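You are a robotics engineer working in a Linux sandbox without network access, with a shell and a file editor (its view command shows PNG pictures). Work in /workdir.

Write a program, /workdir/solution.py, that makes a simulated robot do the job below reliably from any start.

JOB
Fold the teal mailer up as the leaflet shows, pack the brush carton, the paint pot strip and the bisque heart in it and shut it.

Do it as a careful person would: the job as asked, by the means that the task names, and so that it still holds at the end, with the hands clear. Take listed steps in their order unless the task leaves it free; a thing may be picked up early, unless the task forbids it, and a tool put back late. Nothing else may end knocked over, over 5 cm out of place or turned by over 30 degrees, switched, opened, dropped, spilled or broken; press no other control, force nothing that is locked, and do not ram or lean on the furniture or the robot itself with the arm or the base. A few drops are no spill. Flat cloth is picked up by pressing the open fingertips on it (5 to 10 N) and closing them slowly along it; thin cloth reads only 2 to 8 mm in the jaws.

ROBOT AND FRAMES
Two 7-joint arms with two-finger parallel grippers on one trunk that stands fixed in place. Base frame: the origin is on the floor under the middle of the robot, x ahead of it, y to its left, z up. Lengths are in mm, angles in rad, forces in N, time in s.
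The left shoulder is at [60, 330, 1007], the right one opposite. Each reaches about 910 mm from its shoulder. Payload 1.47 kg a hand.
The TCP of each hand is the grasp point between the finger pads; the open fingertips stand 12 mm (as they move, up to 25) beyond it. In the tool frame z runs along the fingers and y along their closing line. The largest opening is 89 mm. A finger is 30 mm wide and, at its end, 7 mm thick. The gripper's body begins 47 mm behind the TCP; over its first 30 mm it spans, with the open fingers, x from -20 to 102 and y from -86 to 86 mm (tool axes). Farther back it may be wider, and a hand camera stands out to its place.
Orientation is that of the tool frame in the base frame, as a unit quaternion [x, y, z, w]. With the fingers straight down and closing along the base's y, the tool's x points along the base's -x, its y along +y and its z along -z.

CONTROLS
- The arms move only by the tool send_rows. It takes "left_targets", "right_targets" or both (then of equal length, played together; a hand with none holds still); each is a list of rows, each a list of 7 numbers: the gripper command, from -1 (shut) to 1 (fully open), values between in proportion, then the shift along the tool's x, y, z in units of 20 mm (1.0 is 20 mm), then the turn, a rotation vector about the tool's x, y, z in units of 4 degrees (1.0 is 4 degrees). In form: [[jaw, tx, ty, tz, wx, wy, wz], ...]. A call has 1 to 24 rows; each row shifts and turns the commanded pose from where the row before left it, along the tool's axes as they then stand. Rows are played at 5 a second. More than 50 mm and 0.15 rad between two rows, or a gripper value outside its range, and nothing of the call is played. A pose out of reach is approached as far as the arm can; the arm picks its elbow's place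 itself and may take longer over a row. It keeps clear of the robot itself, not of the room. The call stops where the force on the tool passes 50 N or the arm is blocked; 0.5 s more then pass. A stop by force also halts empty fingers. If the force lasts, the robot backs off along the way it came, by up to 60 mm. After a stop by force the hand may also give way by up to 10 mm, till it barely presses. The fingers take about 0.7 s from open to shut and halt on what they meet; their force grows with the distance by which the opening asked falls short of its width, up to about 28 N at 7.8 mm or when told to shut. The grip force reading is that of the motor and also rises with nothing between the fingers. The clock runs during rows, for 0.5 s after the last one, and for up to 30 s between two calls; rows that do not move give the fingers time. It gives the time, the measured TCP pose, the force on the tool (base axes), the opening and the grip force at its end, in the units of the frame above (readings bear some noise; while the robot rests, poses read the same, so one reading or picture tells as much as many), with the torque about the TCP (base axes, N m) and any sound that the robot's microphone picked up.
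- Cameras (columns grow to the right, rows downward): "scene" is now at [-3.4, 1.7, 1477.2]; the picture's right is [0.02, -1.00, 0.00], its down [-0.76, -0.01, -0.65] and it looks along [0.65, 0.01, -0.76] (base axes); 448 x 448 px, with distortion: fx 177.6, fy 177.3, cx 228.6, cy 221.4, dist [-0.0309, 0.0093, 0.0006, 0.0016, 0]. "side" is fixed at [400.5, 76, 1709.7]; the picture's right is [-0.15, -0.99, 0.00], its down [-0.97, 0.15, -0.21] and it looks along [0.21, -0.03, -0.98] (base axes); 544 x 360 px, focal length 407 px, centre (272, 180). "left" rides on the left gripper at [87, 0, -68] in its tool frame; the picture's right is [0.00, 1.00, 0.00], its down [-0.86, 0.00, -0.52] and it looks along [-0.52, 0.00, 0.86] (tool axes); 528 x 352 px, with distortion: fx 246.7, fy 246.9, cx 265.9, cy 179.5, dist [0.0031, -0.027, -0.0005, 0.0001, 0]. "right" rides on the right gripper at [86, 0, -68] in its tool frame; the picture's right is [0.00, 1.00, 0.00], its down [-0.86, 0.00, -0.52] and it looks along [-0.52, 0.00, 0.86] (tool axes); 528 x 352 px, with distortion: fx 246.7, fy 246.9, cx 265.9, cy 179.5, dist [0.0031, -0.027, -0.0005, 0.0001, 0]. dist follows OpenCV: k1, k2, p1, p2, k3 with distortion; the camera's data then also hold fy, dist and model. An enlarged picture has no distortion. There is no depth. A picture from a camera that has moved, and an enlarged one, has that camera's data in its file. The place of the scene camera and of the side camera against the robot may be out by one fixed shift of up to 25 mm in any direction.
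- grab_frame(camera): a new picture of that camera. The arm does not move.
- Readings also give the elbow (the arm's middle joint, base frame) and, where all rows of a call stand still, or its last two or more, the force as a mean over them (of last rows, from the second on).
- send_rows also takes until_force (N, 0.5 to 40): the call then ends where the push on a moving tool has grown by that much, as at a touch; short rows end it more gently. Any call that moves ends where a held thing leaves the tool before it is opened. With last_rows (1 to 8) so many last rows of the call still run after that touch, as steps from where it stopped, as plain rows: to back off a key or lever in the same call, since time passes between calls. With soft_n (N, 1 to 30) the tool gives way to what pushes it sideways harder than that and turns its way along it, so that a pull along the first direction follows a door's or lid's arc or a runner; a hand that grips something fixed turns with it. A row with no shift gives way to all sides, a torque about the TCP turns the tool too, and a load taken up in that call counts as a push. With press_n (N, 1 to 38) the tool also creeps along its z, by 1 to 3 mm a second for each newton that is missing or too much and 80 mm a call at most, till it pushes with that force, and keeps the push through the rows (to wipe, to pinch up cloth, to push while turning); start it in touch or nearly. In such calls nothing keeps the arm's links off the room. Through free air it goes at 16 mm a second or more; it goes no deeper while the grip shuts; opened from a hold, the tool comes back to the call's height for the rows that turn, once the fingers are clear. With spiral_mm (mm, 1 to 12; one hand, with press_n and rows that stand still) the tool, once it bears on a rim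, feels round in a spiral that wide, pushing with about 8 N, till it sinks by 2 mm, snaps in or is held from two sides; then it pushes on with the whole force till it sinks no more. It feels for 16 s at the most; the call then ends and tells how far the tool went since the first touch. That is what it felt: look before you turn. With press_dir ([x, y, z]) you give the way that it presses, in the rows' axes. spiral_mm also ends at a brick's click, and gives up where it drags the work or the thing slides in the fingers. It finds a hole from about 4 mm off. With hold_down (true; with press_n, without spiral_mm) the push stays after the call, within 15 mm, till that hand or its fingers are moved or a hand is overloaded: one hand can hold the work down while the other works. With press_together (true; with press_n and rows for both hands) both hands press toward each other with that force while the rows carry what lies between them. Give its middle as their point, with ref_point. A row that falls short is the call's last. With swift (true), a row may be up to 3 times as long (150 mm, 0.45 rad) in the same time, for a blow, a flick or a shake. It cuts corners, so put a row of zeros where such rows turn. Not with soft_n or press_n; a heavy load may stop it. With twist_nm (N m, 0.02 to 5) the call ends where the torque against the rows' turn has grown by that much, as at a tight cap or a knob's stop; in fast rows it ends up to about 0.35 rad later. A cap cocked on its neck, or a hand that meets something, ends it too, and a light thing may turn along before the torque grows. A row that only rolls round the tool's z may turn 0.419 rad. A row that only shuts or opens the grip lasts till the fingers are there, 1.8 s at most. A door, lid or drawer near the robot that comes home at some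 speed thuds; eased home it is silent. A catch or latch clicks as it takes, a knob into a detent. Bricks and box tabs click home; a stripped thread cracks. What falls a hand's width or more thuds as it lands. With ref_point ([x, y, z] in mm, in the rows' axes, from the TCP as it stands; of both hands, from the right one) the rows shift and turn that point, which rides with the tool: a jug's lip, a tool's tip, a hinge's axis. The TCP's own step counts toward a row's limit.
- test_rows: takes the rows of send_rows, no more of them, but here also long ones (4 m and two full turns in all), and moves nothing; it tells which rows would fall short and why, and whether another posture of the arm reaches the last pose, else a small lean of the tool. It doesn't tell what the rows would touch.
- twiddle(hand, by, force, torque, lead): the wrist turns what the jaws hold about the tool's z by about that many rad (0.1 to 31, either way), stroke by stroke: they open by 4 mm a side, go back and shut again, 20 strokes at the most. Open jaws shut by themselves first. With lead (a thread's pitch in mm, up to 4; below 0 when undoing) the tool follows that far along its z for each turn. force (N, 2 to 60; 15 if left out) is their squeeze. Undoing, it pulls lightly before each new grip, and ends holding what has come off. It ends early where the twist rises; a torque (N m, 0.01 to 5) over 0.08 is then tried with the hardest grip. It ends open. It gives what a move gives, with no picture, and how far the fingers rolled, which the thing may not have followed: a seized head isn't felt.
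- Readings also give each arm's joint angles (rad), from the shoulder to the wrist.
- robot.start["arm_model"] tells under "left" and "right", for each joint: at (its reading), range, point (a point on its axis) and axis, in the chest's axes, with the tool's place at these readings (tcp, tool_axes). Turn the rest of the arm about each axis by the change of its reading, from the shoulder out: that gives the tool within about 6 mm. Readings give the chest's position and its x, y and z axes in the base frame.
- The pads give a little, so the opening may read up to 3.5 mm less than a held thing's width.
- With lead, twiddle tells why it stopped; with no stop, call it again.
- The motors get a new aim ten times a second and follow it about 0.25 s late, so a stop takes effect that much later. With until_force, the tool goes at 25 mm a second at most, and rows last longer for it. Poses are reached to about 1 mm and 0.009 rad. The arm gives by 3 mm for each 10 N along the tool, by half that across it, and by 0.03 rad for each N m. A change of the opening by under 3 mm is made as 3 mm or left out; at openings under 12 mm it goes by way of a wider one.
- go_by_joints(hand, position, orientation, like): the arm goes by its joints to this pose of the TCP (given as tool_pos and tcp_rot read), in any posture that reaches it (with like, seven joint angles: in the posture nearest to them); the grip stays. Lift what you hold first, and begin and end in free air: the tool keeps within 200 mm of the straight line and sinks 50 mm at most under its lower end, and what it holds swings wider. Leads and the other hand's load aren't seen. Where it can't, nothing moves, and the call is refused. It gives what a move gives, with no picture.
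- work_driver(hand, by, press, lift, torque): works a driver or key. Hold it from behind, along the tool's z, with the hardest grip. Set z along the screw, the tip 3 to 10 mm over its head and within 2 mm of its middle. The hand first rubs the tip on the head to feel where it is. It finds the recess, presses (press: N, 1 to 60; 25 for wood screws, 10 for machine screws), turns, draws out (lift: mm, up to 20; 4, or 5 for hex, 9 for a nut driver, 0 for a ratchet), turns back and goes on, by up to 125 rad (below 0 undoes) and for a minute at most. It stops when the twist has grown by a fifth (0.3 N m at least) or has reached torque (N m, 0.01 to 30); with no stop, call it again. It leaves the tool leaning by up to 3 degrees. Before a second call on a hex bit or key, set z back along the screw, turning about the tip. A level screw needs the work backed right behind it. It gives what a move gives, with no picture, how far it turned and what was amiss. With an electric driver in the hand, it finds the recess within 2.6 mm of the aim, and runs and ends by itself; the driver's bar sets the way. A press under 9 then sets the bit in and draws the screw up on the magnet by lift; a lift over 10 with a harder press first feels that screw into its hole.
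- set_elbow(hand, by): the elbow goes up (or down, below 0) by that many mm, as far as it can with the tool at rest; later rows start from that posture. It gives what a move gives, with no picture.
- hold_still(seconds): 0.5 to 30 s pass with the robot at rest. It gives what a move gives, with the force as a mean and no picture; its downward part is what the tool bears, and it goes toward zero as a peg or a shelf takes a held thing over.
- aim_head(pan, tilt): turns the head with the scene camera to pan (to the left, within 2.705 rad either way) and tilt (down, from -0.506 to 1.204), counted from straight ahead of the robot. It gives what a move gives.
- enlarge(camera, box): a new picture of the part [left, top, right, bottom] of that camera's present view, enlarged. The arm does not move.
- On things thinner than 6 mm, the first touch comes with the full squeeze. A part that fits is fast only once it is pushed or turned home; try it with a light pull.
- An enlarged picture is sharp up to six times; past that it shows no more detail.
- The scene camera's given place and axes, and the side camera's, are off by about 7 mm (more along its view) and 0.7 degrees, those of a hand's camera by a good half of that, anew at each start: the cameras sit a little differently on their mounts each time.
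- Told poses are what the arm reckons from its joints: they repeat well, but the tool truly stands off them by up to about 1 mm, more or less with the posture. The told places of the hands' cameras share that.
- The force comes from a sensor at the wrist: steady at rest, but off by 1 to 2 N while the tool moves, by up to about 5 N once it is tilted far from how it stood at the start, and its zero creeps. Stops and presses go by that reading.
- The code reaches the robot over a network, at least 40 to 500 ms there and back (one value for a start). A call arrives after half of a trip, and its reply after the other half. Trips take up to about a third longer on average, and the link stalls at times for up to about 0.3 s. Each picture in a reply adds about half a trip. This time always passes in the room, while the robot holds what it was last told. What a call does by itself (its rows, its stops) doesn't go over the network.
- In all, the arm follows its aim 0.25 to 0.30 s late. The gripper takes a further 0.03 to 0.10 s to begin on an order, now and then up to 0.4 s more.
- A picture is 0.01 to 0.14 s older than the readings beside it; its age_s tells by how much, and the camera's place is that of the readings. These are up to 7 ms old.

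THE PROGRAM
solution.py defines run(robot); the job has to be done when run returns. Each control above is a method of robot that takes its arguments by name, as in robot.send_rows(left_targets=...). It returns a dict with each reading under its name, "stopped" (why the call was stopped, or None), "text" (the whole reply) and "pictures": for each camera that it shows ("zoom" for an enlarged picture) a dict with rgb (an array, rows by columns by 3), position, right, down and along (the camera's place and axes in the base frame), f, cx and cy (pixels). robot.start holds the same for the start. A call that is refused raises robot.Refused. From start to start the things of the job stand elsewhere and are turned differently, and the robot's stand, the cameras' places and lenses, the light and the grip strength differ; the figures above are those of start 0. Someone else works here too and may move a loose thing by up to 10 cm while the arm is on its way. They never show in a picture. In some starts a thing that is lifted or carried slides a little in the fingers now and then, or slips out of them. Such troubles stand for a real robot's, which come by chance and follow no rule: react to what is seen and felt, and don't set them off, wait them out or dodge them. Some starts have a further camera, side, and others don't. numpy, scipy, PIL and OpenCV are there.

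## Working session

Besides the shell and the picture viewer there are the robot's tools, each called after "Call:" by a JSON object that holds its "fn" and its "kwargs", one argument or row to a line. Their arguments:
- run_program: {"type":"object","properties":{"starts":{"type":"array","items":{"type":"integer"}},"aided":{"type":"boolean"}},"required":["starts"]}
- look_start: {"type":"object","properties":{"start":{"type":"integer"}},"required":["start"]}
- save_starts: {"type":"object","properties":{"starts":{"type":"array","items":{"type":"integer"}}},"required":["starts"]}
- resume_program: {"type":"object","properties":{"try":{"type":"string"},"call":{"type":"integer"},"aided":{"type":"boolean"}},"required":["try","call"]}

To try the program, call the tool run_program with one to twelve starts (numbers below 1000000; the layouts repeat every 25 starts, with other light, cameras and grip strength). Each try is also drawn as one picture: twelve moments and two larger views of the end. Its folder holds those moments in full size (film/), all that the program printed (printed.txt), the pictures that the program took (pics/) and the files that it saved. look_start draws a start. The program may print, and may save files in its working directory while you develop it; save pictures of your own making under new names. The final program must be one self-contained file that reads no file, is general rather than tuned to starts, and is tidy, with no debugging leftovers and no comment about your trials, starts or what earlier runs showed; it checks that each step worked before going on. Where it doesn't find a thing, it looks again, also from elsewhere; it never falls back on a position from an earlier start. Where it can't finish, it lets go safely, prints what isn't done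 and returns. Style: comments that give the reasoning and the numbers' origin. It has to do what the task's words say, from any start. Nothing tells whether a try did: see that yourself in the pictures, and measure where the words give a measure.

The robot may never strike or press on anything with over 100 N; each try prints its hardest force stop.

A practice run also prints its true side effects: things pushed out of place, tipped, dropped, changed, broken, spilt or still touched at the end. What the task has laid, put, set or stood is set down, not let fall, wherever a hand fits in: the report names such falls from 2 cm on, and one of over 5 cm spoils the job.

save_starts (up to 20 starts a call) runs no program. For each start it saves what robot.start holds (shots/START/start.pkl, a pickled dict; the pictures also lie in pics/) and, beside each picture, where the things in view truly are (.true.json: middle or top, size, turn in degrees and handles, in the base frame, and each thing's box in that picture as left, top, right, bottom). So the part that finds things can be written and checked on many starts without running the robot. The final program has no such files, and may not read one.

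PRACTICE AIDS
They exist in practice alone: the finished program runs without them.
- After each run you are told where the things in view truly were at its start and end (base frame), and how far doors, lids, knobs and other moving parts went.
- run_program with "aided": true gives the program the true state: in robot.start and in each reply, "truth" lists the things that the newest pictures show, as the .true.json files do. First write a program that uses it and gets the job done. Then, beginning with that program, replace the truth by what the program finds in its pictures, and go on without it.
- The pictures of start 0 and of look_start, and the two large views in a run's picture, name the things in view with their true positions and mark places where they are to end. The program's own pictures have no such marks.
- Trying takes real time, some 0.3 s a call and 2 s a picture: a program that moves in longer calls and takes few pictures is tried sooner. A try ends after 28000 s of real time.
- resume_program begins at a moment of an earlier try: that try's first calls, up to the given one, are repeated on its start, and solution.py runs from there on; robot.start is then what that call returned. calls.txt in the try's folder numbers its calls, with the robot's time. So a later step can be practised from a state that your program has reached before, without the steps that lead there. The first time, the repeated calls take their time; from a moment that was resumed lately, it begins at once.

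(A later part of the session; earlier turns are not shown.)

```bash
cd /workdir; cat src/p6.py
```

```text
# ------------------------------------------------------- picking things up, packing

# turn: the bearing of the camera's side in the thing's frame. lean: towards the camera's side.
# A hand only leans about its closing line, and keeps that lean, so the thing stays level.
Grip = namedtuple("Grip", "turn lean")
# How a thing is moved: by which routine, hand and grip, through which poses, and to which place.
Plan = namedtuple("Plan", "action hand grip way goal")

AWAY = Pose(400, 430, FLY_HEIGHT, 270, 0, 20, 0)  # the idle hand, in the table's frame
CARRY = 26  # a carried thing's underside: just over the other things, so that a slip does no harm
OVER_WALL = 73  # likewise, 13 mm over the box's walls
OVER_LID = 150  # the last resort, where no way leads round the box; the gripper then clears the open lid
# The box is only wide enough for jaws that close along Y, so the long things go in by their ends.
# Leaning 12 degrees to the front keeps the gripper off the lid. The carton and the strip lie side
# by side with room for a finger's edge between them, the heart on both. (X, Z) of their undersides:
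SLOTS = {CARTON: (-14, CARD), STRIP: (22, CARD), HEART: (4, CARD + THING_HEIGHT)}
PACK_LEAN = 12
PACK_GRIPS = (90, 270), (PACK_LEAN,)  # turns and leans
# From here a hand's camera sees the box's floor over the front wall.
OVER_BOX = Pose(15, 20, 90, 180, -PACK_LEAN, 0, OPEN)
# The outline of a tall thing takes in its foot and some shadow, and the balls round a finger are
# generous. So if there is no other way, the planner lets them overlap by this much.
SLACK = 16


def span(thing, grip):
    return thing.length if grip.turn % 180 == 90 else thing.width


def raised(pose, mm):
    return pose._replace(z=pose.z + mm)


def holding(hand, thing, place, grip, spin=None):
    """The hand's own pose for a thing that lies at a place. The pads' lower corner stays 4 mm up."""
    height = 4 + 15 * abs(cos_sin(grip.lean)[1])
    x, y, z, own_spin = hand.to_own(Pose(place.x, place.y, place.z + height, place.yaw + grip.turn, 0, 0, 0))[:4]
    spin = 150 + (own_spin - 150) % 360 if spin is None else spin
    return Pose(x, y, z, spin, *(grip.lean * np.array(cos_sin(spin))), span(thing, grip))


def in_box(box, x, y, z, grip):
    """The place of a thing at this point of the box, held with the hand's camera to the front."""
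    return Frame(*frame_of(box).to_base([x, y, z]), box["yaw"] + 180 - grip.turn)


class Planner:
    """Finds hand, grip and way for moving one thing, clear of everything else that is known."""

    def __init__(self, job, thing, box):
        self.job, self.thing, self.box, self.table = job, thing, box, job.table
        job.bot.frame = job.table.frame
        turns, shifts = panel_places(box)
        flat = grid(Frame(0, 0, CARD / 2, 0), (-104, 240), (-204, 204), 8).reshape(-1, 3)
        panels = MAILER.label_at(flat)
        card = (turns[panels] @ flat[..., None])[panels >= 0, :, 0] + shifts[panels[panels >= 0]]
        self.others = [footprint(other, place) + 10 * Z for other, place in job.places.items() if other is not thing]
        self.card = cKDTree(card[card[:, 2] > self.table.z + 10])
        self.rest = cKDTree(np.vstack([self.table.obstacles, *self.others]))
        self.slack, self.height = 0, CARRY

    def first(self, *makers):
        """The first plan that one of the makers comes up with; without slack, and low, if it can."""
        for (self.slack, self.height), make in itertools.product(
                ((0, CARRY), (SLACK, CARRY), (SLACK, OVER_LID)), makers):
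            plan = make()
            if plan:
                return plan
        return None

    def room(self, hand, pose):
        """The gripper's clearance, less the 4 mm by which things may be off."""
        tcp, axes = tool_place(hand.to_base(pose))
        balls = gripper_balls(round(pose.w))
        middles = balls[:, :3] @ axes.T + tcp
        gaps = np.minimum(self.card.query(middles)[0], self.rest.query(middles)[0] + self.slack)
        return (gaps - balls[:, 3]).min() - 4

    @staticmethod
    def reaches(hand, pose):
        joints = hand.arm.posture(pose, EASY_SWIVEL)
        return joints is not None and joints[Arm.ELBOW] > 0.6

    def can_hold(self, hand, pose):
        wide = opened(pose, min(OPEN, pose.w + 20))
        return (all(self.room(hand, part) > 0 for part in (wide, backed(wide, 50), raised(wide, 50), raised(wide, 110)))
                and all(self.reaches(hand, hand.to_base(part)) for part in (backed(wide, 50), pose)))

    def route(self, hand, grip, start, end):
        """The roomiest of some ways between two poses that keep over the table, or None.
        They are straight or bowed, and the hand turns all along, or early or late."""
        first, last = np.array([start[:3], end[:3]]) + self.height * Z
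        aside = np.cross(Z, unit(last - first + 1e-6))
        ways = []
        for bow, turning in itertools.product((0, 40, -40, 80, -80, 120, -120), ((0, 1), (0, 0.3), (0.75, 1))):
            shares = np.union1d(np.linspace(0, 1, 17), np.linspace(*turning, int(abs(end.spin - start.spin) / 15)))
            points = first + np.outer(shares, last - first) + np.outer(bow * np.sin(np.pi * shares), aside)
            if not self.table.at(self.table.free, points * (1, hand.side, 1)).all():
                continue
            spins = np.interp(shares, turning, (start.spin, end.spin))
            way = [Pose(*point, spin, *lean, start.w)
                   for point, spin, lean in zip(points, spins, grip.lean * np.transpose(cos_sin(spins)))]
            rooms = np.array(list(itertools.takewhile(lambda mm: mm > 0, (self.room(hand, pose) for pose in way))))
            if len(rooms) == len(way):
                ways.append(((np.maximum(12 - rooms, 0) ** 2).mean() + abs(bow) / 700, way))
        return next((way for _, way in sorted(ways)
                     if all(self.reaches(hand, hand.to_base(pose)) for pose in way)), None)

    def holds(self, place, turns=(0, 180, 90, 270), leans=(0, -12, 12, -24, 24)):
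        """The hands and grips that can take the thing from a place, the nearer hand first."""
        if self.thing is HEART:  # it can also be held between a flank and the lobe opposite
            turns = (0, 90, 180, 270, 45, 135, 225, 315)
        for hand in sorted(self.job.hands, key=lambda hand: np.linalg.norm(hand.arm.shoulder - place[:3])):
            for grip in itertools.starmap(Grip, itertools.product(turns, leans)):
                pose = holding(hand, self.thing, place, grip)
                if self.can_hold(hand, pose):
                    yield hand, grip, pose

    def to_box(self, place):
        """To the box's side, with a grip and a hand that can go on from there to the thing's slot."""
        box, (x, z) = self.box, SLOTS[self.thing]
        side = np.sign(frame_of(box).to_local(place[:3])[1])
        for hand, grip, start in self.holds(place, *PACK_GRIPS):
            goal = in_box(box, -25, 160 * side, 0, grip)
            gate, slot = (holding(hand, self.thing, frame, grip) for frame in (goal, in_box(box, x, 0, z, grip)))
            needed = [hand.to_base(pose) for pose in (raised(gate, OVER_WALL), raised(slot, OVER_WALL - z), slot)]
            if all(self.reaches(hand, pose) for pose in needed):
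                way = self.route(hand, grip, start, gate)
                if way:
                    return Plan(put_in_box, hand, grip, way, goal)
        return None

    def to_table(self, place, spots, suits):
        """To the first of some spots that can be got to, in a turn that suits."""
        holds, suits = list(self.holds(place)), cache(suits)
        for spot, (hand, grip, start) in itertools.product(spots, holds[:16]):
            for spin in sorted((190, 270, 360, 450), key=lambda spin: abs(spin - start.spin)):
                goal = Frame(*spot, wrap(mirrored(Pose(0, 0, 0, spin, 0, 0, 0), hand.side).spin - grip.turn))
                end = holding(hand, self.thing, goal, grip)
                if self.can_hold(hand, end) and suits(goal):
                    way = self.route(hand, grip, start, end)
                    if way:
                        return Plan(move_on_table, hand, grip, way, goal)
        return None

    def spots(self, shunned, near):
        """Places for the thing outside a zone, with the whole of it on free table, nearest first."""
        table = self.table
        barred = table.grown(shunned | ~table.free, self.thing.length / 2 + 8)
        if self.others:
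            barred |= table.grown(table.hull(self.others), 75)
        spots = table.points[::6, ::6][~barred[::6, ::6]]
        stretch = np.min([np.linalg.norm((spots - hand.arm.shoulder)[:, :2], axis=1) for hand in self.job.hands], 0)
        cost = np.linalg.norm(spots - near, axis=1) + 3 * np.maximum(stretch - 680, 0)
        return spots[np.argsort(cost)][:25]


def search(job, thing):
    """Look for a thing all over the table, from several places."""
    table = job.table
    middle = np.array([np.mean(Table.X_RANGE), table.left - 330, table.z])
    for x, y, spin in ((0, 210, 450), (60, 230, 190), (0, 200, 290)):
        job.bot.frame = Frame(table.front + 80, *middle[1:], 0)
        job.fly(Pose(x, y, LOOK_HEIGHT, spin, 0, 0, OPEN))
        views = [job.eyes.zoom(middle, 430), job.eyes.grab("left"), job.eyes.grab("right")]
        place = find_thing(thing, views, middle, 480)
        if place and table.at(table.free, np.array(place[:3])):
            job.places[thing] = place
            break
    job.go_home()
    return thing in job.places


def withdraw(hand):
    """From over a thing, up and back towards the shoulder, to where a move by joints can begin."""
    aim = hand.to_base(Pose(z=FLY_HEIGHT))
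    away = aim[:2] - hand.arm.shoulder[:2]
    x, y = aim[:2] - unit(away) * max(0, np.linalg.norm(away) - 620)
    hand.go(hand.to_own(aim._replace(x=x, y=y)))


def fetch(job, thing, plan):
    """Take the thing and carry it along the plan's way. It may have been moved meanwhile, so the
    last look is from 5 cm; if it isn't there, the hand withdraws and this tells False."""
    hand, place = plan.hand, job.places.pop(thing)
    job.bot.frame = job.table.frame
    pose = holding(hand, thing, place, plan.grip)
    width, wide = pose.w, min(OPEN, pose.w + 20)
    hand.other.fly(AWAY)
    hand.fly(opened(pose, wide)._replace(z=FLY_HEIGHT))
    hand.go(Pose(), backed(opened(pose, wide), 50))
    seen = find_thing(thing, [job.eyes.grab(hand.name)], np.array(place[:3]), 110)
    turn = seen and wrap(seen.yaw - place.yaw, 180)
    if not seen or np.linalg.norm(np.subtract(seen[:3], place[:3])) > 15 or abs(turn) > 12:
        if seen:
            job.places[thing] = seen
        withdraw(hand)
        job.go_home()
        return False
    place = seen._replace(yaw=place.yaw + turn)
    pose = opened(holding(hand, thing, place, plan.grip, pose.spin + hand.side * turn), wide)
    # The carton's ends leave only 2 mm a side, so a finger may land on one: then try a little aside.
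    for aside in (0, 2.5, -2.5):
        down = Pose(*(pose[:3] + aside * tool_axes(*pose[3:6])[:, 1]), *pose[3:])
        hand.go(backed(down, 20))
        if not hand.go(down, step=5, until_force=4):
            break
        hand.go(backed(hand.pose, 12))
    else:
        raise Failed(f"the fingers don't get round the {thing.name}")
    hand.go(opened(hand.pose, width - 9), step=OPEN)  # 8 mm short gives the full squeeze
    if abs(hand.width - width + 1) > 5:
        raise Failed(f"the {thing.name} is not in the jaws; they read {hand.width:.1f} mm")
    hand.holds = thing
    hand.go(raised(hand.pose, plan.way[0].z - holding(hand, thing, place, plan.grip).z), step=12)
    hand.go(*(opened(pose, hand.aim.w) for pose in plan.way[1:]), step=25)
    return True


def put_down(hand, thing, place, grip):
    """Lower the thing to its place till it stands there, let go, and rise 5 cm."""
    pose = holding(hand, thing, place, grip, hand.pose.spin)
    hand.go(raised(opened(pose, hand.aim.w), 9), step=15, until_force=8)
    hand.set_down()
    hand.go(raised(opened(pose, hand.aim.w), 50), step=15)


def move_on_table(job, thing, plan):
    if fetch(job, thing, plan):
        put_down(plan.hand, thing, plan.goal, plan.grip)
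        seen = find_thing(thing, [job.eyes.grab(plan.hand.name)], np.array(plan.goal[:3]), 60)
        if seen:
            job.places[thing] = seen
        withdraw(plan.hand)
        job.go_home()


def work_zone(job):
    """The part of the table that the blank and the low fingers will sweep."""
    start, goal = frame_of(job.box), edge_stage(job)
    boxes = [flat_blank(Frame(*frame)) for frame in np.linspace(start._replace(yaw=wrap(start.yaw)), goal, 12)]
    boxes += [{**flat_blank(side_stage(job, hand)), "back": 60} for hand in job.hands]
    zone = job.table.hull([np.vstack(MAILER.surfaces(box)[0]) for box in boxes[11:]])
    zone |= np.any([job.table.cover(box) for box in boxes], axis=0)
    return job.table.grown(zone, 22)


def lid_stage(job):
    """Where the box is packed and shut. It stands square, for both hands lie flat beside it at once."""
    return job.stage(work_depth(job), 440, 0)


def square_box(job):
    """Leave the box at that place, if it isn't near it yet."""
    if job.right.holds or not job.is_at(lid_stage(job), 35, 45, 15):
        # Of free hands, it is the one whose wrist turns so far.
        hand = job.right if job.right.holds or wrap(job.box["yaw"]) > 0 else job.left
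        bring_box(job, hand, lid_stage(job))
        let_box_go(job, hand)
        job.bot.both(Pose(z=FLY_HEIGHT))
        job.go_home()


def packing_planner(job, thing):
    """A planner for the time when the open box will stand at that place."""
    walls = [name for name in PANELS if name.split()[-1] not in ("floor", "lid", "flap", "wing")]
    return Planner(job, thing, {**flat_blank(lid_stage(job)), **dict.fromkeys(walls, 90)})


def in_the_way(job):
    """The things that lie where the mailer will be worked on, or that the box would bar the way to."""
    zone = work_zone(job)

    def stays(thing, place):
        if job.table.at(zone, footprint(thing, place)).any():
            return False
        planner = packing_planner(job, thing)
        return planner.first(lambda: any(planner.holds(place)))

    return [thing for thing in THINGS if thing not in job.places or not stays(thing, job.places[thing])]


def clear_the_way(job):
    """Set aside the things that are in the way; best so that they can go straight to the box later."""
    for thing in in_the_way(job):
        if thing not in job.places and not search(job, thing):
            raise Failed(f"the {thing.name} is nowhere to be seen")
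        if thing in in_the_way(job):
            planner, later, place = Planner(job, thing, job.box), packing_planner(job, thing), job.places[thing]
            to_spot = partial(planner.to_table, place, planner.spots(work_zone(job), place[:3]))
            plan = planner.first(partial(to_spot, later.to_box), partial(to_spot, lambda goal: any(later.holds(goal))))
            if not plan:
                raise Failed(f"there is no way to set the {thing.name} aside")
            move_on_table(job, thing, plan)


def look_in_box(job, thing, hand):
    """From over the box, see whether the thing lies inside: on the floor or on another one."""
    job.bot.frame = box = frame_of(job.box)
    hand.go(Pose(z=OVER_BOX.z), OVER_BOX)
    view = job.eyes.grab(hand.name)
    for z in (CARD, CARD + THING_HEIGHT):
        seen = find_thing(thing, [view], box.to_base(z * Z), 60)
        if seen and (abs(box.to_local(seen[:3])[:2]) < (WALL_X, EAR_Y)).all():
            job.packed.add(thing)
    hand.go(Pose(-25, 120, 130, 220), Pose(-25, 200, FLY_HEIGHT, 270))
    job.go_home()


def put_in_box(job, thing, plan):
    """The thing is carried low to the box's side, and only there lifted over the wall."""
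    hand, grip, (x, z) = plan.hand, plan.grip, SLOTS[thing]
    if fetch(job, thing, plan):
        job.look()
        slot = in_box(job.box, x, 0, z, grip)
        over = raised(opened(holding(hand, thing, slot, grip), hand.aim.w), OVER_WALL - z)
        hand.go(Pose(z=over.z), over, step=20)
        put_down(hand, thing, slot, grip)
        job.put_in.add(thing)
        look_in_box(job, thing, hand)


def pack(job, thing):
    """Put a thing in its slot. If no hand can take it there from where it lies, it is first laid
    beside the box, turned so that one can."""
    square_box(job)
    if thing not in job.places:  # it slipped, was moved, or wasn't seen in the box
        job.bot.frame = frame_of(job.box)
        job.left.go(Pose(-25, 120, 150, 220, -PACK_LEAN, 0), raised(OVER_BOX, 30))
        look_in_box(job, thing, job.left)
        if thing in job.packed or not search(job, thing):
            job.packed |= job.put_in & {thing}  # hidden in the box, then, where it was felt to stand
            return
    job.look()
    planner, place = Planner(job, thing, job.box), job.places[thing]
    box = frame_of(job.box)
    near = box.to_base([-25, 180 * np.sign(box.to_local(place[:3])[1]), 0])
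    spots = planner.spots(job.table.grown(job.table.cover(job.box), 30), near)
    plan = planner.first(partial(planner.to_box, place), partial(planner.to_table, place, spots, planner.to_box))
    if not plan:
        raise Failed(f"there is no way to get the {thing.name} to the box")
    plan.action(job, thing, plan)
```

```bash
cd /workdir; cat src/p7.py; cat src/p3.py; ls /tmp/ft | head -50; nproc; free -g
```

```text
# ---------------------------------------------------------------------- the lid

WALL_HEIGHT, LID_LENGTH = LID_X - WALL_X, FLAP_X - LID_X
WING_Z = 37  # from the lid's crease; a wing is long here, and a hand that lies flat clears the side wall


def lid_crease(box):
    c, s = cos_sin(box["back"])
    return np.array([WALL_X + WALL_HEIGHT * c, 0, CARD / 2 + WALL_HEIGHT * s])


def on_lid(box, *pose):
    """A pose that is given from the crease of an upright lid, for the lid as it stands."""
    pose = swung(Pose(*pose), 0 * X, Y, 90 - box["back"] - box["lid"])
    return Pose(*(pose[:3] + lid_crease(box)), *pose[3:])


def clamp_lid(box, hand):
    """Grip the flat tuck flap over its corner. Askew, the pads span 50 mm of its width, and so bear
    twice the 0.5 N m with which the push on a wing twists the box."""
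    grip = on_lid(box, 0, 15, LID_LENGTH - 2, 270, 0, 50, 0)
    above = backed(opened(grip, OPEN), 75)
    hand.go(above._replace(y=170), above)
    hand.go(opened(grip, OPEN), step=25)
    hand.go(grip, step=15)
    if not 1 < hand.width < 6:
        raise Failed(f"the tuck flap is not in the jaws; they read {hand.width:.1f} mm")


def unclamp_lid(hand):
    hand.go(opened(hand.pose, 30), step=30)
    hand.go(backed(hand.pose, 90), Pose(y=150, w=0))


def pinch_wing(box, hand):
    """One finger takes the wing round; the other goes behind the lid, and they pinch the two together."""
    def outside(angle, radius):
        return on_lid(box, *pushing(np.array([0, WING_Y, WING_Z]), Y, -X, angle, radius, *FLAT))

    def jaws(inner, outer, y):
        return on_lid(box, (inner + outer) / 2, y, WING_Z, *FLAT, outer - inner)

    hand.go(on_lid(box, 30, 145, WING_Z + 12, *FLAT, 0), on_lid(box, 30, 101, WING_Z + 8, *FLAT, 0))
    hand.go(on_lid(box, 0, 101, WING_Z + 8, *FLAT, 0), outside(45, 24), step=8)
    hand.go(outside(70, 25), outside(88, 26), step=8)
    hand.go(jaws(-26, 8, 80), step=8)
    hand.go(jaws(-23, 6, 64), step=6)
    hand.go(jaws(-14, 5, 52), step=6)
    hand.go(jaws(-1.5, -1.5, 50), step=20)
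    hand.bot.wait(0.5)
    if not 5 < hand.width < 11:  # two layers of card and the bend between them
        raise Failed(f"the wing is not pinched to the lid; the jaws read {hand.width:.1f} mm")


def let_wing_go(box, hand):
    """Only the finger on the wing moves at first; the other would drag the box."""
    hand.go(on_lid(box, -27, 50, WING_Z, *FLAT, 58), step=20)
    hand.go(on_lid(box, -24, 135, WING_Z + 30, *FLAT, 58), Pose(y=165, ly=50, w=0), step=20)


def crease_flap(box, hand):
    """The tuck flap is only folded to 110: it should still spring against the front wall, to hold the lid.
    It is pushed near the hand that holds the lid, so as not to twist the lid out of that."""
    tilt = box["back"] + box["lid"] - 90
    attitude = (450, tilt - 5, 15)
    way = [on_lid(box, *pushing(np.array([0, -15, LID_LENGTH]), Z, -X, angle, radius, *attitude))
           for angle, radius in ((45, 26), (70, 30), (90, 32), (110, 32))]
    hand.go(on_lid(box, 0, 170, LID_LENGTH + 80, 330, tilt, 30, 0), on_lid(box, 42, -15, LID_LENGTH + 90, *attitude, 0),
            on_lid(box, 42, -15, LID_LENGTH + 30, *attitude, 0))
    hand.go(on_lid(box, 5, -15, LID_LENGTH + 30, *attitude, 0), way[0], step=8)
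    hand.go(*way[1:], step=8)
    hand.bot.wait(0.5)
    hand.go(*way[-2::-1], step=15)
    hand.go(on_lid(box, -10, -15, LID_LENGTH + 80, *attitude, 0))
    hand.go(on_lid(box, -40, 170, LID_LENGTH + 90, 450, tilt, 20, 0))


def fold_wing(job, hand, with_flap):
    """One hand always holds the lid, so that its own crease stays straight."""
    job.look()
    square_box(job)
    box, holder = job.box, hand.other
    hand.steer(EASY_SWIVEL, on_lid(box, 10, 190, WING_Z + 80, 270, 0, 50, 0))
    clamp_lid(box, holder)
    pinch_wing(box, hand)
    if with_flap:
        unclamp_lid(holder)
        crease_flap(box, holder)
        let_wing_go(box, hand)
    else:
        let_wing_go(box, hand)
        unclamp_lid(holder)
    job.look_from_rest({f"{hand.name} wing": 102, "flap": 52} if with_flap else {f"{hand.name} wing": 92})


def hold_box_down(hand):
    """Press on the top of a side wall."""
    hand.go(Pose(-10, 190, 140, 450, 0, 20, 0), Pose(0, 105, 100, 450, 0, 13))
    hand.press_on(Pose(0, 93.5, 66), 25)


def ease_wing(job, hand):
    """A wing that was pinched for long leans inwards. From under the tuck flap, a finger bends it back."""
    outside, before = Pose(-60, 150, 150, 360, -30, 20, 0), Pose(-50, 35, 145, 360, -45, 0)
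    hold_box_down(hand.other)
    hand.go(outside, before, Pose(15, 35, 100))
    hand.go(Pose(y=76), step=8)
    job.bot.wait(0.5)
    hand.go(Pose(y=35), step=15)
    hand.go(before, outside)
    hand.other.lift_off()
    hand.other.go(Pose(y=170, z=140))
    job.look_from_rest({f"{hand.name} wing": 92})


def shut_lid(job):
    """The right hand holds the box down by a side wall. The left one pushes the lid over with its
    outer finger, while its inner finger curls the tuck flap in behind the front wall."""
    left, right = job.hands
    square_box(job)
    if job.box["right wing"] > 97 and job.box["lid"] < 15:
        ease_wing(job, right)
    left.go(Pose(-60, 170, 170, 450, 0, 10, 0))
    left.steer(0, Pose(-80, 25, 120, 450, -5, 5))
    hold_box_down(right)
    # The flap needs the box's place to 2 mm along X, and the press may have shifted it: feel the front wall.
    left.go(Pose(-76, 25, 48), Pose(-70, 25, 35, 450, -8, 0))
    if not left.go(Pose(x=-52), step=1.5, until_force=2):
        raise Failed("the front wall is not where it was seen")
    shift = left.true_pose.x + 13.5 + WALL_X + CARD / 2  # the finger's back is 13.5 from the fingertips' middle
    job.bot.frame = Frame(*job.bot.frame.to_base(shift * X), job.bot.frame.yaw)
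    crease = lid_crease(job.box)[::2]  # from here on points are (X, Z)

    def along(slope):
        c, s = cos_sin(slope)
        return np.array([-c, s])

    def on_top(slope, radius):
        return crease + radius * along(slope) + CARD / 2 * along(slope + 90)

    def on_flap(slope, angle, radius):
        return crease + LID_LENGTH * along(slope) + radius * along(slope - angle) + CARD / 2 * along(slope - angle + 90)

    def jaws(outer, inner):
        (x, z), (dx, dz) = (outer + inner) / 2, outer - inner
        return Pose(x, 0, z, 450, np.degrees(np.arctan2(-dz, dx)), 0, np.hypot(dx, dz))

    def outer_only(outer, lean, w):
        return jaws(outer, outer + w * along(lean))

    slowly = dict(step=5, turn=4)
    left.go(Pose(x=-75), Pose(-60, 5, 225), Pose(crease[0] - 30, 0, 220, 450, 0, 0, 85))
    left.go(outer_only(on_top(95, 70) + (9, 0), 0, 85))
    left.go(*(outer_only(on_top(slope, 70), lean, 85) for slope, lean in ((90, 2), (72, 14), (55, 27))), **slowly)
    # The flap's tip has to pass the front wall's top on its inside, so it is curled to 120 meanwhile.
    for slope, angle, on_flap_at, on_lid_at in ((55, 45, 35, 70), (55, 70, 35, 70), (53, 92, 35, 68), (49, 110, 35, 64),
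                                                (43, 121, 35, 60), (32, 123, 34, 52), (23, 114, 23, 46)):
        left.go(jaws(on_top(slope, on_lid_at), on_flap(slope, angle, on_flap_at)), **slowly)
    left.go(outer_only(on_top(22, 46), 0, 62), **slowly)
    left.go(outer_only(on_top(14, 56), 10, 62), outer_only(on_top(5, 70), 14, 62), **slowly)
    left.go(outer_only(on_top(-3, 70), 14, 62), **slowly)
    job.bot.wait(DWELL)
    left.go(Pose(z=120), step=8)
    right.lift_off()
    job.bot.both(Pose(0, 170, 140, 450, 0, 10, 0))
    job.bot.wait(DWELL)  # a lid that doesn't hold has crept up by then
    job.look_from_rest({"lid": 90, "flap": 88})


# ---------------------------------------------------------------- the whole job

# A step is done when its creases stand at their least angles and its check holds.
Step = namedtuple("Step", "what action creases check attempts", defaults=({}, lambda: True, 4))


def steps(job):
    yield Step("find the mailer and the things", job.survey, check=lambda: job.table, attempts=2)
    yield Step("make room for the work", partial(clear_the_way, job), check=lambda: not in_the_way(job), attempts=6)
    yield Step("lift the back wall", partial(lift_back_wall, job), {"back": 45})
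    yield Step("fold the back wall up", partial(set_back_wall, job), {"back": 78})
    yield Step("lift the front wall", partial(lift_front_wall, job), {"front": 35})
    yield Step("fold the front wall up", partial(set_front_wall, job), {"front": 72})
    for hand in job.hands:
        for end, action in (("front", fold_front_ear), ("back", fold_back_ear)):
            ear = f"{hand.name} {end} ear"
            yield Step(f"fold the {ear} in", partial(action, job, hand), {ear: 87})
    for hand in job.hands[::-1]:
        wall = f"{hand.name} wall"
        yield Step(f"roll the {wall} over", partial(fold_side_wall, job, hand), {wall: 82},
                   partial(job.latched.__contains__, hand))
    for thing in THINGS:
        yield Step(f"pack the {thing.name}", partial(pack, job, thing),
                   check=partial(job.packed.__contains__, thing), attempts=7)
    yield Step("fold the left wing in", partial(fold_wing, job, job.left, False), {"left wing": 80})
    yield Step("fold the right wing and the tuck flap in", partial(fold_wing, job, job.right, True),
               {"right wing": 80, "flap": 35})
    yield Step("shut the lid", partial(shut_lid, job), {"lid": 84})


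def achieve(job, step):
    """Repeat a step till its result is seen. Before each new attempt the hands get clear, and look."""
    def done():
        return all(job.box[name] >= least for name, least in step.creases.items()) and step.check()

    for number in range(step.attempts):
        try:
            if number:
                job.retreat()
                if job.table:
                    job.look({name: job.box[name] for name in step.creases})
            if not done():
                step.action()
            if done():
                return True
        except Failed as failure:
            print(f"  starting over, as {failure}")
    return False


def run(robot):
    job = Job(robot)
    to_do = list(steps(job))
    while to_do:
        print(to_do[0].what)
        if not achieve(job, to_do[0]):
            with suppress(Failed):
                job.retreat()
            print("Not done:", "; ".join(step.what for step in to_do))
            return
        del to_do[0]
    print("The mailer is folded, packed and shut.")


class Eyes:
    """The cameras, with what has been learnt of how each sits on its mount."""

    def __init__(self, bot):
        self.bot = bot
        self.mounts = {camera: np.zeros(6) for camera in ("scene", "left", "right")}
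        self.overview = None  # the scene camera's whole picture, since the head last moved

    def view(self, camera, picture):
        return View(picture, self.mounts[camera], np.vstack([hand.balls() for hand in self.bot.hands]))

    def grab(self, camera):
        return self.view(camera, self.bot.call("grab_frame", camera=camera)["pictures"][camera])

    def aim_head(self, point):
        x, y, z = point - np.array(self.bot.robot.start["pictures"]["scene"]["position"])
        self.bot.call("aim_head", pan=float(np.arctan2(y, x)), tilt=float(np.arctan2(-z, np.hypot(x, y))))
        self.overview = self.grab("scene")

    def zoom(self, point, radius):
        """The scene camera's enlarged picture of what lies within the radius of a point."""
        middle = self.overview.project(point)
        half = radius * self.overview.focal / ((point - self.overview.eye) @ self.overview.axes[:, 2])
        box = np.clip([middle - half, middle + half], 0, self.overview.size).astype(int).ravel().tolist()
        return self.view("scene", self.bot.call("enlarge", camera="scene", box=box)["pictures"]["zoom"])


# ------------------------------------------------------------------- the survey

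USUAL_TABLE = 750  # only a first guess at the table's height; it is measured by touch
LOOK_HEIGHT = 275  # fingertips above the table; a hand camera then sees the whole blank
# Spreads of the camera mounts (mm, degrees), from the robot's description.
HAND_MOUNT, HEAD_MOUNT = (4, 0.4), (15, 0.7)


def locate_blank(bot, eyes, views):
    """The blank to within a centimetre: from the given views, else with the hands drawn aside."""
    for y in (0, 300, -300, None):
        frame = views and search_blank(views, USUAL_TABLE)
        if frame:
            box = flat_blank(frame)
            fit(box, views, dict(x=50, y=50, z=30, yaw=15), grains=(8, 3))
            return box
        if y is None:
            raise Failed("the mailer is nowhere to be seen")
        bot.frame = Frame(0, 0, USUAL_TABLE, 0)
        for hand in bot.hands:
            hand.fly(Pose(450, 330, LOOK_HEIGHT + 50, 200, 0, 0, OPEN))
        eyes.aim_head(np.array([600, y, USUAL_TABLE]))
        views = [eyes.overview, eyes.grab("left"), eyes.grab("right")]


def calibrate(bot, eyes, box):
    """Learn each camera's mount from the blank, which is a flat target of known size. The wrists
    roll between pictures, so a mount's error shows as a shift that turns with the hand.
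    Height can't be told from the mounts' errors that way, so it is felt.
    Gives the wide views, or None if the views don't agree because the blank was moved."""
    middle = frame_of(box).to_base([60, 0, 0])
    bot.frame = Frame(*middle, 0)
    eyes.aim_head(middle)
    wide = []
    for spin in (190, 270, 450):
        for hand in sorted(bot.hands, key=lambda hand: hand.pose.y):  # the one in the other's way first
            hand.fly(Pose(-60, 190, LOOK_HEIGHT, spin, 0, 0, OPEN))
        wide += [eyes.grab("left"), eyes.grab("right")]
    wide.append(eyes.zoom(middle, 430))
    close = [eyes.zoom(middle, 250)]

    bot.frame = frame_of(box)._replace(yaw=0)
    hand = bot.left if box["y"] > 0 else bot.right
    hand.go(Pose(0, 30, 90, w=0), Pose(z=25))
    if not hand.go(Pose(z=-15), step=3, until_force=2):
        raise Failed("the table is not at the height at which it was seen")
    box["z"] += hand.true_pose.z - CARD
    hand.go(Pose(z=110))
    close.append(eyes.grab(hand.name))
    hand.go(Pose(-60, 190, LOOK_HEIGHT))
    mounts = [(mount, *(HEAD_MOUNT if camera == "scene" else HAND_MOUNT)) for camera, mount in eyes.mounts.items()]
    fit(box, wide[:-1] + close, dict(x=50, y=50, yaw=15), mounts)
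    return wide if max(misfit(box, views) for views in (wide[:2], wide[2:], close[1:])) < 1.2 else None
050_start12.pkl
051_start0.pkl
051_start10.pkl
051_start18.pkl
051_start2.pkl
051_start22.pkl
051_start24.pkl
051_start3.pkl
051_start7.pkl
052_start2.pkl
052_start21.pkl
052_start22.pkl
052_start3.pkl
052_start5.pkl
052_start8.pkl
056_start26.pkl
056_start29.pkl
056_start31.pkl
056_start34.pkl
056_start36.pkl
056_start38.pkl
056_start39.pkl
056_start40.pkl
056_start41.pkl
056_start42.pkl
056_start44.pkl
056_start45.pkl
058_start50.pkl
058_start53.pkl
058_start54.pkl
058_start56.pkl
058_start57.pkl
058_start60.pkl
058_start64.pkl
058_start65.pkl
058_start67.pkl
058_start68.pkl
058_start69.pkl
058_start72.pkl
2
               total        used        free      shared  buff/cache   available
Mem:               3           0           1           0           2           3
Swap:              0           0           0
```

```bash
cd /workdir; cat src/p5.py
```

```text
# -------------------------------------------------------------- the job's state

# A free hand's places, out of the way, with its camera on the box.
BESIDE = Pose(-20, 190, 110, 270, 0, 45, 0)
HOME = Pose(-20, 200, FLY_HEIGHT, 270, 0, 55, 0)


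class Job:
    """What is known of the scene, and the means to keep that up to date."""

    def __init__(self, robot):
        self.bot = Bot(robot)
        self.eyes = Eyes(self.bot)
        self.left, self.right = self.hands = self.bot.hands
        self.box = self.table = None
        self.places = {}  # where the things lie that have been seen and aren't packed yet
        self.put_in, self.packed = set(), set()  # set down in the box; known to have stayed there
        self.latched = set()  # the hands on whose side the wall's tab has clicked home

    def survey(self):
        views = [self.eyes.view(camera, self.bot.robot.start["pictures"][camera]) for camera in self.eyes.mounts]
        for _ in range(3):
            self.box = locate_blank(self.bot, self.eyes, views)
            views = calibrate(self.bot, self.eyes, self.box)
            if views:
                break
            self.eyes = Eyes(self.bot)
        else:
            raise Failed("the pictures of the mailer don't agree")
        self.bot.frame = frame_of(self.box)
        middle = np.array([np.mean(Table.X_RANGE), self.box["y"], self.box["z"]])
        found = {thing: find_thing(thing, views, middle, 480) for thing in THINGS}
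        self.places = {thing: place for thing, place in found.items() if place}
        self.table = Table(views, self.box, self.places)

    def views(self, margin):
        corners = np.vstack(MAILER.surfaces(self.box)[0])
        middle = (corners.min(0) + corners.max(0)) / 2
        views = [self.eyes.zoom(middle, np.linalg.norm(corners - middle, axis=1).max() + margin),
                 self.eyes.grab("left"), self.eyes.grab("right")]
        for view in views:
            self.table.blot(view)
        return views

    def look(self, expected=()):
        """Measure the box anew. `expected` holds the angles that the last step should have left."""
        self.box.update(expected)
        before, views = dict(self.box), self.views(margin=20)
        track(self.box, views, list(expected))
        if misfit(self.box, views) > 2.5:  # it was moved, or a crease is far from where it should be
            self.box.update(before)
            views = self.views(margin=130)
            relocate(self.box, views)
            track(self.box, views, [*expected, *(name for name in ("back", "front") if self.box[name] > 20)])
        self.bot.frame = frame_of(self.box)

    def stage(self, x, room, yaw, least_y=85):
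        """A place for the box with that much room on its right. It stays left of the robot's
        middle, or the right wrist would come too near the arm's own base in low strokes."""
        return Frame(x, max(least_y, self.table.right + room), self.table.z, yaw)

    def rest(self, hand):
        """A free hand goes beside the box, square to the robot; that is in reach however the box is turned."""
        if hand.pose.z < BESIDE.z - 20:
            hand.go(Pose(y=170, z=BESIDE.z))
        square = self.bot.frame._replace(yaw=0)
        hand.steer(EASY_SWIVEL, hand.to_own(square.pose_to_base(mirrored(BESIDE, hand.side))))

    def look_from_rest(self, expected):
        for hand in self.hands:
            self.rest(hand)
        self.look(expected)

    def is_at(self, frame, along, across, turn):
        x, y, _ = frame.to_local(frame_of(self.box)[:3])
        return abs(x) < along and abs(y) < across and abs(wrap(self.box["yaw"] - frame.yaw)) < turn

    def retreat(self):
        """Let go, back out the way the fingers point and go home, as far as each of these can be done."""
        low = [hand for hand in self.hands if hand.true_pose.z < FLY_HEIGHT - 10]
        for hand in sorted(low, key=lambda hand: bool(hand.holds or hand.presses)):  # the holder last
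            with suppress(Failed):
                if hand.presses:
                    hand.lift_off()
                hand.sync()
                if hand.holds in THINGS and hand.width > hand.aim.w + 2:
                    hand.set_down()
            with suppress(Failed):
                hand.holds = None
                if hand.width > hand.aim.w + 1:  # something is between the jaws
                    hand.go(opened(hand.pose, min(OPEN, hand.width + 14)), step=OPEN)
                hand.go(backed(hand.pose, 90), step=15)
            with suppress(Failed):
                hand.go(Pose(z=max(hand.pose.z, FLY_HEIGHT)))
        self.go_home()

    def fly(self, pose, swivel=EASY_SWIVEL):
        for hand in sorted(self.hands, key=lambda hand: hand.pose.y):  # the one in the other's way first
            hand.fly(pose, swivel)
        self.bot.both(Pose())  # a move by joints leaves the jaws as they were

    def go_home(self):
        if self.box:
            self.bot.frame = frame_of(self.box)._replace(yaw=0)
            self.fly(HOME)
            self.bot.frame = frame_of(self.box)


# ---------------------------------------------------------- front and back wall

# The corners of the shut fingertips in the tool's axes, from their middle.
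FINGERTIPS = np.array([(x * a, y * b, z) for a, b, z in ((15, 7, 0), (10, 15, -10)) for x in (-1, 1) for y in (-1, 1)])
# Card springs back to about 0.55 of the angle at which it was held for some seconds (0.5 after
# one second). So a crease that is to stand at 90 is folded to 150 or more and held there.
DWELL = 5


def pushing(hinge, flat, upright, angle, radius, spin, lx, ly):
    """The pose in which the shut fingertips hold a panel at an angle, touching its outside at a
    radius from a point on its crease. The panel points along `flat` at 0 and `upright` at 90."""
    c, s = cos_sin(angle)
    normal = s * flat - c * upright
    foremost = (FINGERTIPS @ tool_axes(spin, lx, ly).T @ normal).min()
    return Pose(*(hinge + radius * (c * flat + s * upright) + (CARD / 2 - foremost) * normal), spin, lx, ly, 0)


def on_back(angle, radius, y, *attitude):
    return pushing(np.array([WALL_X, y, CARD / 2]), X, Z, angle, radius, *attitude)


def on_front(angle, radius, y, *attitude):
    return pushing(np.array([-WALL_X, y, CARD / 2]), -X, Z, angle, radius, *attitude)


def edge_stage(job):
    """The front wall overhangs by 42 mm, and the right hand has room to hold the floor."""
    return job.stage(job.table.front + 60, 410, 0)


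def touch_down(hand):
    """Lower the fingertips till they touch, and give their height."""
    hand.go(Pose(z=-4), step=2, until_force=2)
    return hand.true_pose.z


# The V between a back ear and a wing; a fingertip on the table fits in it with 2 mm to spare.
NOTCH = Pose(106.5, 114, 8, 450, 0, 0, 0)


def drag_by_notches(job, goal):
    """A fingertip in each notch cages the blank without squeezing it. Slowly, or they ride up on it."""
    job.bot.both(NOTCH._replace(z=60))
    for hand in job.hands:
        hand.steer(0)
    before = job.bot.frame
    job.look()
    if not job.is_at(before, 15, 15, 8):  # someone has moved it
        return
    job.bot.both(NOTCH)
    for hand in job.hands:
        if touch_down(hand) > 0.6 * CARD:  # on the card: try a little further out
            hand.go(Pose(z=NOTCH.z), Pose(y=NOTCH.y + 4))
            touch_down(hand)
        hand.go(Pose(z=hand.pose.z + 0.3))
    x, y = goal[:2] + 5 * unit(np.subtract(goal, job.bot.frame)[:2])  # further by the cage's play
    job.bot.sweep(goal._replace(x=x, y=y), job.hands, step=3, turn=1.2)
    job.box.update(goal._asdict())
    job.bot.both(Pose(z=110))


def drag_by_pressing(job, goal):
    """Where the notches are out of reach, or the arms would cross, open fingertips pressed on the
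    blank take it along. It slips by about a third, so this only brings it nearer."""
    start = frame_of(job.box)
    turn = np.clip(wrap(goal.yaw - start.yaw), -50, 50)
    middle = np.array([50, 0, 0])
    job.bot.frame = Frame(*start.to_base(middle), -turn / 2)
    job.bot.both(Pose(0, 100, 60, 450, 0, 0, 60), Pose(z=10))
    for hand in job.hands:
        touch_down(hand)
    job.bot.sweep(Frame(*goal.to_base(middle), turn / 2), job.hands, step=4, turn=1.5, press_n=9)
    for hand in job.hands:
        hand.sync()
    job.bot.both(Pose(z=110))
    place = start.to_base(middle) * 0.3 + goal.to_base(middle) * 0.7
    yaw = start.yaw + 0.7 * turn
    job.box.update(Frame(*Frame(*place, yaw).to_base(-middle), yaw)._asdict())


def slide_to_edge(job):
    """Flat card can't be got hold of on a bare table, so the blank goes to the table's edge."""
    goal = edge_stage(job)
    is_there = partial(job.is_at, goal, 6.5, 20, 3.5)  # what the rocking of the next step puts up with
    if is_there():
        return
    job.bot.frame = frame_of(job.box)._replace(yaw=np.clip(wrap(job.box["yaw"]), -30, 30))
    job.fly(NOTCH._replace(x=70, y=170, z=FLY_HEIGHT), swivel=15)
    job.look()
    for _ in range(10):
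        job.box["yaw"] = wrap(job.box["yaw"])
        job.bot.frame = frame_of(job.box)
        postures = [hand.arm.posture(hand.to_base(NOTCH._replace(z=110)), 0) for hand in job.hands]
        if abs(job.box["yaw"]) < 40 and all(joints is not None and joints[Arm.ELBOW] > 0.7 for joints in postures):
            drag_by_notches(job, goal)
        else:
            drag_by_pressing(job, goal)
        job.look()
        if is_there():
            return
    raise Failed("the blank doesn't come to the table's edge")


# Leaning far forward, the right hand holds the floor down under the path of the lid.
BACK_HOLD = Pose(-18, 10, 22, 180, -58, 18, 0)


def lift_back_wall(job):
    """Pressing the overhang down rocks the lid up, and a finger slips under it. That finger then
    swings lid and back wall over together; the wall's crease has the longer lever and gives first."""
    left, right = job.hands
    flat = job.box["back"] < 15
    if flat:
        slide_to_edge(job)
    job.bot.move({left: [Pose(152, 170, 70, 270, 0, 45, 0)], right: [Pose(-107, 25, 40, 180, 0, 0, 0)]})
    left.steer(50)
    right.steer(25)
    if flat:
        right.go(Pose(z=6))
        right.go(Pose(z=-8), step=2)  # about 19 degrees of tilt
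    left.go(Pose(152, 150, 24, 270, 0, 72))
    left.go(Pose(y=60))  # under the lid itself, for a wing would bend
    right.go(Pose(z=8), step=3)
    # The hand turns with the lid, so that the fingertip doesn't slide on it and drag the blank round.
    way = [on_back(angle, 107, 60, *attitude) for angle, *attitude in (
        (35, 248, 6, 83), (45, 240, 10, 83), (57, 228, 14, 81), (70, 217, 18, 77), (90, 205, 20, 72),
        (105, 200, 20, 67), (120, 200, 18, 60), (140, 200, 14, 50))]
    left.go(way[0], step=8, turn=4)
    right.go(Pose(z=45), BACK_HOLD._replace(z=55))
    right.press_on(BACK_HOLD)
    left.go(*way[1:], step=12)
    job.bot.wait(0.7)
    left.go(*way[-2:0:-1], step=20)
    left.go(Pose(y=170), Pose(135, 170, 70, 360, 10, 35))
    job.look({"back": 64, "lid": 0})


def set_back_wall(job):
    """From behind, low on the wall itself so that the lid's crease stays straight, fold it far over."""
    left, right = job.hands
    if not right.presses:
        right.go(BACK_HOLD._replace(y=60, z=110), BACK_HOLD._replace(z=55))
        right.press_on(BACK_HOLD)
    left.go(Pose(135, 170, 70, 360, 10, 35, 0), Pose(118, 140, 42, 360, 22, 33), Pose(110, 40, 42))
    left.go(*(on_back(angle, radius, y, 360, lx, ly) for angle, radius, y, lx, ly in (
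        (70, 50, 38, 22, 33), (95, 48, 35, 20, 30), (115, 46, 30, 12, 25), (135, 46, 25, 5, 20))), step=8)
    left.go(on_back(160, 46, 25, 360, 0, 20), step=4)  # the ears meet the side walls here, and the arm gives
    job.bot.wait(DWELL)
    left.go(*(on_back(angle, 46, 30, 360, lx, 25) for angle, lx in ((135, 5), (115, 12), (95, 20), (75, 23))), step=10)
    left.go(Pose(95, 70, 70, 360, 15, 30), Pose(110, 200, 90))
    right.lift_off()
    job.bot.move({right: [Pose(-60, 20, 70, 180, -30, 10), Pose(-90, 70, 120, 180, -10, 0)],
                  left: [Pose(), Pose(60, 220, 100, 270, 0, 35)]})
    job.look({"back": 85, "lid": 0})


BEFORE_FRONT = Pose(-125, 30, 50, 360, -42, 10, 0)


def lift_front_wall(job):
    """The left hand holds the floor down; the right one comes up under the overhang."""
    left, right = job.hands
    job.bot.move({left: [Pose(60, 220, 100, 270, 0, 35, 0)], right: [Pose(-90, 70, 120, 180, -10, 0, 0)]})
    left.steer(55)
    right.steer(20)
    job.bot.move({left: [Pose(-5, 190, 100, 180, -5, 35), Pose(-5, 45, 50)],
                  right: [Pose(-120, 70, 120, 360, -10, 0), BEFORE_FRONT]})
    left.press_on(Pose(-5, 45, 12))
    right.go(Pose(-123, 30, -30), Pose(x=-98))
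    # The radius shrinks as the wall rises, or its top edge would catch under the fingertips.
    way = [on_front(angle, radius, 30, 360, -44, 10) for angle, radius in (
        (-8, 51), (10, 50), (30, 48), (50, 44), (75, 39), (100, 38), (75, 39), (50, 42), (30, 44))]
    right.go(*way[:6], step=8)
    job.bot.wait(0.7)
    right.go(*way[6:], BEFORE_FRONT, step=15)
    left.lift_off()
    job.look({"front": 50})


def set_front_wall(job):
    """With the holder moved back out of its way, the front wall is folded far over."""
    left, right = job.hands
    if left.pose.y > 100:
        job.bot.move({left: [Pose(0, 150, 100, 180, -5, 35, 0), Pose(5, 55, 60)],
                      right: [Pose(-120, 70, 120, 360, -10, 0, 0), BEFORE_FRONT]})
    left.press_on(Pose(22, 58, 12, 180, -12, 45))
    right.go(*(on_front(angle, radius, 20, 360, -44, 10) for angle, radius in (
        (45, 42), (70, 39), (95, 38), (115, 38), (135, 39))), step=8)
    right.go(on_front(154, 39, 20, 360, -44, 10), step=4)
    job.bot.wait(DWELL)
    right.go(*(on_front(angle, 38, 20, 360, -44, 10) for angle in (135, 115, 95, 75)), step=10)
    right.go(Pose(-100, 40, 90, 360, -30, 10))
    left.lift_off()
    left.go(Pose(0, 130, 100, 180, -5, 35))
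    job.rest(left)
    job.look({"front": 80})


# ---------------------------------------------------------- ears and side walls

def take_box(job, hand):
    """Grip the front wall from above, leaning in its plane. That sets it upright, too."""
    if hand.other.holds:
        job.rest(hand)
        let_box_go(job, hand.other)
        job.look()
    hand.go(Pose(-60, 150, 130))  # round the wing
    hand.steer(25 if hand is job.left else -5, Pose(-55, 55, 120, 450, 0, 27, 36))
    hand.go(Pose(x=-49, z=100))
    hand.go(Pose(-47, 28, 44 if job.put_in else 17))  # above the things, once they are in
    hand.go(Pose(w=0), step=10)
    if not 1 < hand.width < 6:
        raise Failed(f"the front wall is not in the jaws; they read {hand.width:.1f} mm")
    hand.holds = MAILER
    job.box["front"] = 90


def let_box_go(job, hand):
    hand.holds = None
    hand.go(Pose(w=30))
    hand.go(Pose(y=60, z=115), Pose(-65, 150, 130))
    job.rest(hand)


def bring_box(job, holder, goal):
    """The holder slides the box to a place and keeps it there."""
    if holder.holds and job.is_at(goal, 12, 12, 4):
        return
    if not holder.holds:
        if holder is job.right and wrap(job.box["yaw"]) < -30:  # further round than that wrist rolls
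            bring_box(job, job.left, goal)
        take_box(job, holder)
    job.rest(holder.other)
    job.bot.sweep(goal, [holder], step=12, turn=4)
    job.box.update(goal._asdict())
    job.rest(holder.other)
    job.look()


def work_depth(job):
    """Well behind the table's edge, and far enough out for the wrists to lie low beside the box."""
    return max(job.table.front + 110, 570)


def side_stage(job, hand):
    """Where a hand works on its side of the box, lying nearly flat. That side is turned towards
    the robot, more so on the right, where the forearm has to pass in front of the post."""
    return job.stage(work_depth(job), *((415, 20) if hand is job.left else (490, -43, 170)))


# Nearly flat, camera up: the fingers' broad sides lie level and the gripper clears the table.
FLAT = (270, 0, 68)
LOW = Pose(-20, 145, 40, *FLAT, 0)
EAR_Z = 21  # half way up the part of an ear that has its full length


def come_low(job, hand):
    """Get ready for the ears on a hand's side, while the other hand holds the box."""
    bring_box(job, hand.other, side_stage(job, hand))
    if hand.pose.z > BESIDE.z / 2:
        job.rest(hand)
        # With the elbow further in, the wrist would graze the table; further out, the right forearm the post.
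        hand.steer(60 if hand is job.left else 40, LOW._replace(y=170, z=100))
    hand.go(LOW)


def fold_front_ear(job, hand):
    """A fingertip goes round the ear's crease and presses it back against the front wall."""
    come_low(job, hand)
    way = [pushing(np.array([-WALL_X - 1, EAR_Y, EAR_Z]), Y, X, angle, radius, *FLAT)
           for angle, radius in ((45, 30), (65, 29), (90, 23), (112, 22), (145, 32), (172, 36))]
    hand.go(Pose(-72, 135, EAR_Z), Pose(y=109))
    hand.go(Pose(x=-55), *way, step=8)
    job.bot.wait(2)
    hand.go(*way[-2:0:-1], step=15)
    hand.go(Pose(y=135), LOW)
    job.look({f"{hand.name} front ear": 90})


def fold_back_ear(job, hand):
    """Nothing holds the back wall, so the jaws open on the way: one finger stays behind the wall,
    the other takes the ear round, and at last they pinch the two together."""
    come_low(job, hand)

    def jaws(inner, outer, y):
        return Pose((inner + outer) / 2, y, EAR_Z, *FLAT, outer - inner)

    hand.go(Pose(0, 140, 24), Pose(80, 134, EAR_Z), Pose(85, 109))
    hand.go(Pose(55, 109), Pose(32, 111), step=8)  # far out on the ear, or it wedges against the side wall
    hand.go(Pose(18, 102), Pose(14, 94), Pose(21, 93.5), step=8)
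    # Keeping towards the wall lifts the ear's corner over the slot in the floor.
    hand.go(jaws(22, 59, 92), jaws(26, 59, 86), jaws(29, 58, 76), step=8)
    hand.go(jaws(32, 51, 68), jaws(34, 49, 54), step=8)
    hand.go(jaws(44, 44, 54), step=20)
    job.bot.wait(0.5)
    hand.go(jaws(33, 49, 54), step=20)
    hand.go(jaws(30, 49, 70), jaws(26, 49.5, 92), step=12)
    hand.go(Pose(y=134), Pose(w=0), LOW)
    job.look({f"{hand.name} back ear": 92})


# (Y, Z) of the inner and the outer fingertip while the inner wall is rolled over the ears.
# The outer one stays on the outer wall; the inner one keeps to the inner wall's outside.
ROLL = (((53, 78), (85.5, 46)), ((45, 60), (85, 42)), ((47, 43), (85, 36)),
        ((54, 28), (85, 28)), ((56, 19), (85.5, 19)), ((67, 19), (85, 19)))
# The ways into that: from a straight wall that stands up, and from a rolled one that has sprung back.
FROM_STRAIGHT = (((88, 92), (117, 51)), ((66, 91), (93, 50)))
FROM_ROLLED = (((135, 88), (178, 26)), ((85, 88), (128, 26)), ((70, 90), (107, 34)), ((63, 88), (92, 43)))
SIDE_X = -8  # a little forward of the middle, so that the gripper's body clears the lid


def raise_side_wall(hand):
    """The holder tips the box, so that a fingertip gets under the flat wall's end and can stand it up."""
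    def under(angle, radius, lean):
        return pushing(np.array([SIDE_X, SIDE_Y, CARD / 2]), Y, Z, angle, radius, 180, 0, lean)

    holder, held = hand.other, hand.other.pose
    hand.go(Pose(y=225, z=30, ly=52))
    holder.go(swung(held, SIDE_Y * Y, -X, 14), step=5, turn=3)  # lifts the wall's end by 68 mm
    hand.go(Pose(y=176, z=18), step=15)
    hand.bot.move({holder: [held], hand: [under(25, 100, 52)]}, step=5, turn=2)
    hand.go(under(45, 98, 54), under(60, 96, 55), under(75, 95, 55), under(88, 94, 55), step=8)


def latch_side_wall(hand):
    """Pinch the rolled wall, so that its tab stands over the slot, and push it down into that."""
    hand.go(Pose(y=80, w=0), step=30)
    hand.bot.wait(0.5)
    rocks = 0
    while hand.width > 12:  # more than three layers of card: the tab is stuck on the floor
        if (rocks := rocks + 1) > 3:
            raise Failed(f"the side wall doesn't close; the jaws read {hand.width:.1f} mm")
        hand.go(Pose(ly=10), Pose(ly=0), Pose(), turn=2.5)  # rocking, the inner finger lifts it on
    # Pinched, the wall can't slide down. So the inner finger alone wipes it down, 3 mm into its way.
    inside = hand.true_pose.y - hand.width / 2
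    hand.go(Pose(y=inside + 15, w=24), step=4)
    hand.go(Pose(z=9), step=2)
    hand.go(Pose(y=inside + 5), step=5)
    hand.go(Pose(z=78))
    hand.go(Pose(0, 79, 68, w=0))
    for force in (6, 10):  # on the wall's top, till the tab clicks
        hand.go(Pose(z=45), step=2, until_force=force)


def fold_side_wall(job, hand):
    """Raise the side wall, roll it over the ears and press its tab into the slot."""
    def jaws(inner, outer):
        (y, z), (dy, dz) = np.add(inner, outer) / 2, np.subtract(outer, inner)
        return Pose(SIDE_X, y, z, 180, 0, np.degrees(np.arctan2(-dz, dy)), np.hypot(dy, dz))

    wall, top, inner, *ears = (f"{hand.name} {part}" for part in ("wall", "top", "inner", "front ear", "back ear"))
    if job.box[wall] < 70:  # it has come out of its slot, if it was in
        job.latched.discard(hand)
    bring_box(job, hand.other, side_stage(job, hand))
    if job.box["back"] < 81 and job.box[top] < 30 and not job.latched:
        fold_back_ear(job, hand)  # sets the wall upright; where that leans, its ear keeps the tab out of the slot
    job.rest(hand)
    hand.steer(70 if hand is job.left else 35)
    hand.go(Pose(SIDE_X, 215, 100, 180, 0, 45, 0))
    if job.box[top] > 30:
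        way_in = FROM_ROLLED
        hand.go(jaws(*way_in[0]))
    else:
        way_in = FROM_STRAIGHT
        raise_side_wall(hand)
    job.box.update({wall: 50, top: 57, inner: 57})  # where they spring back to, unless the tab latches
    clicks = job.bot.clicks
    for fingertips in way_in + ROLL:
        hand.go(jaws(*fingertips), step=5, turn=4)
    latch_side_wall(hand)
    hand.go(Pose(x=-10, z=110), Pose(-20, 150, 130))
    job.rest(hand)
    if job.bot.clicks > clicks:
        job.latched.add(hand)
    if hand in job.latched:
        job.box.update(dict.fromkeys((wall, top, inner, *ears), 90))
    job.look({wall: job.box[wall]})
```

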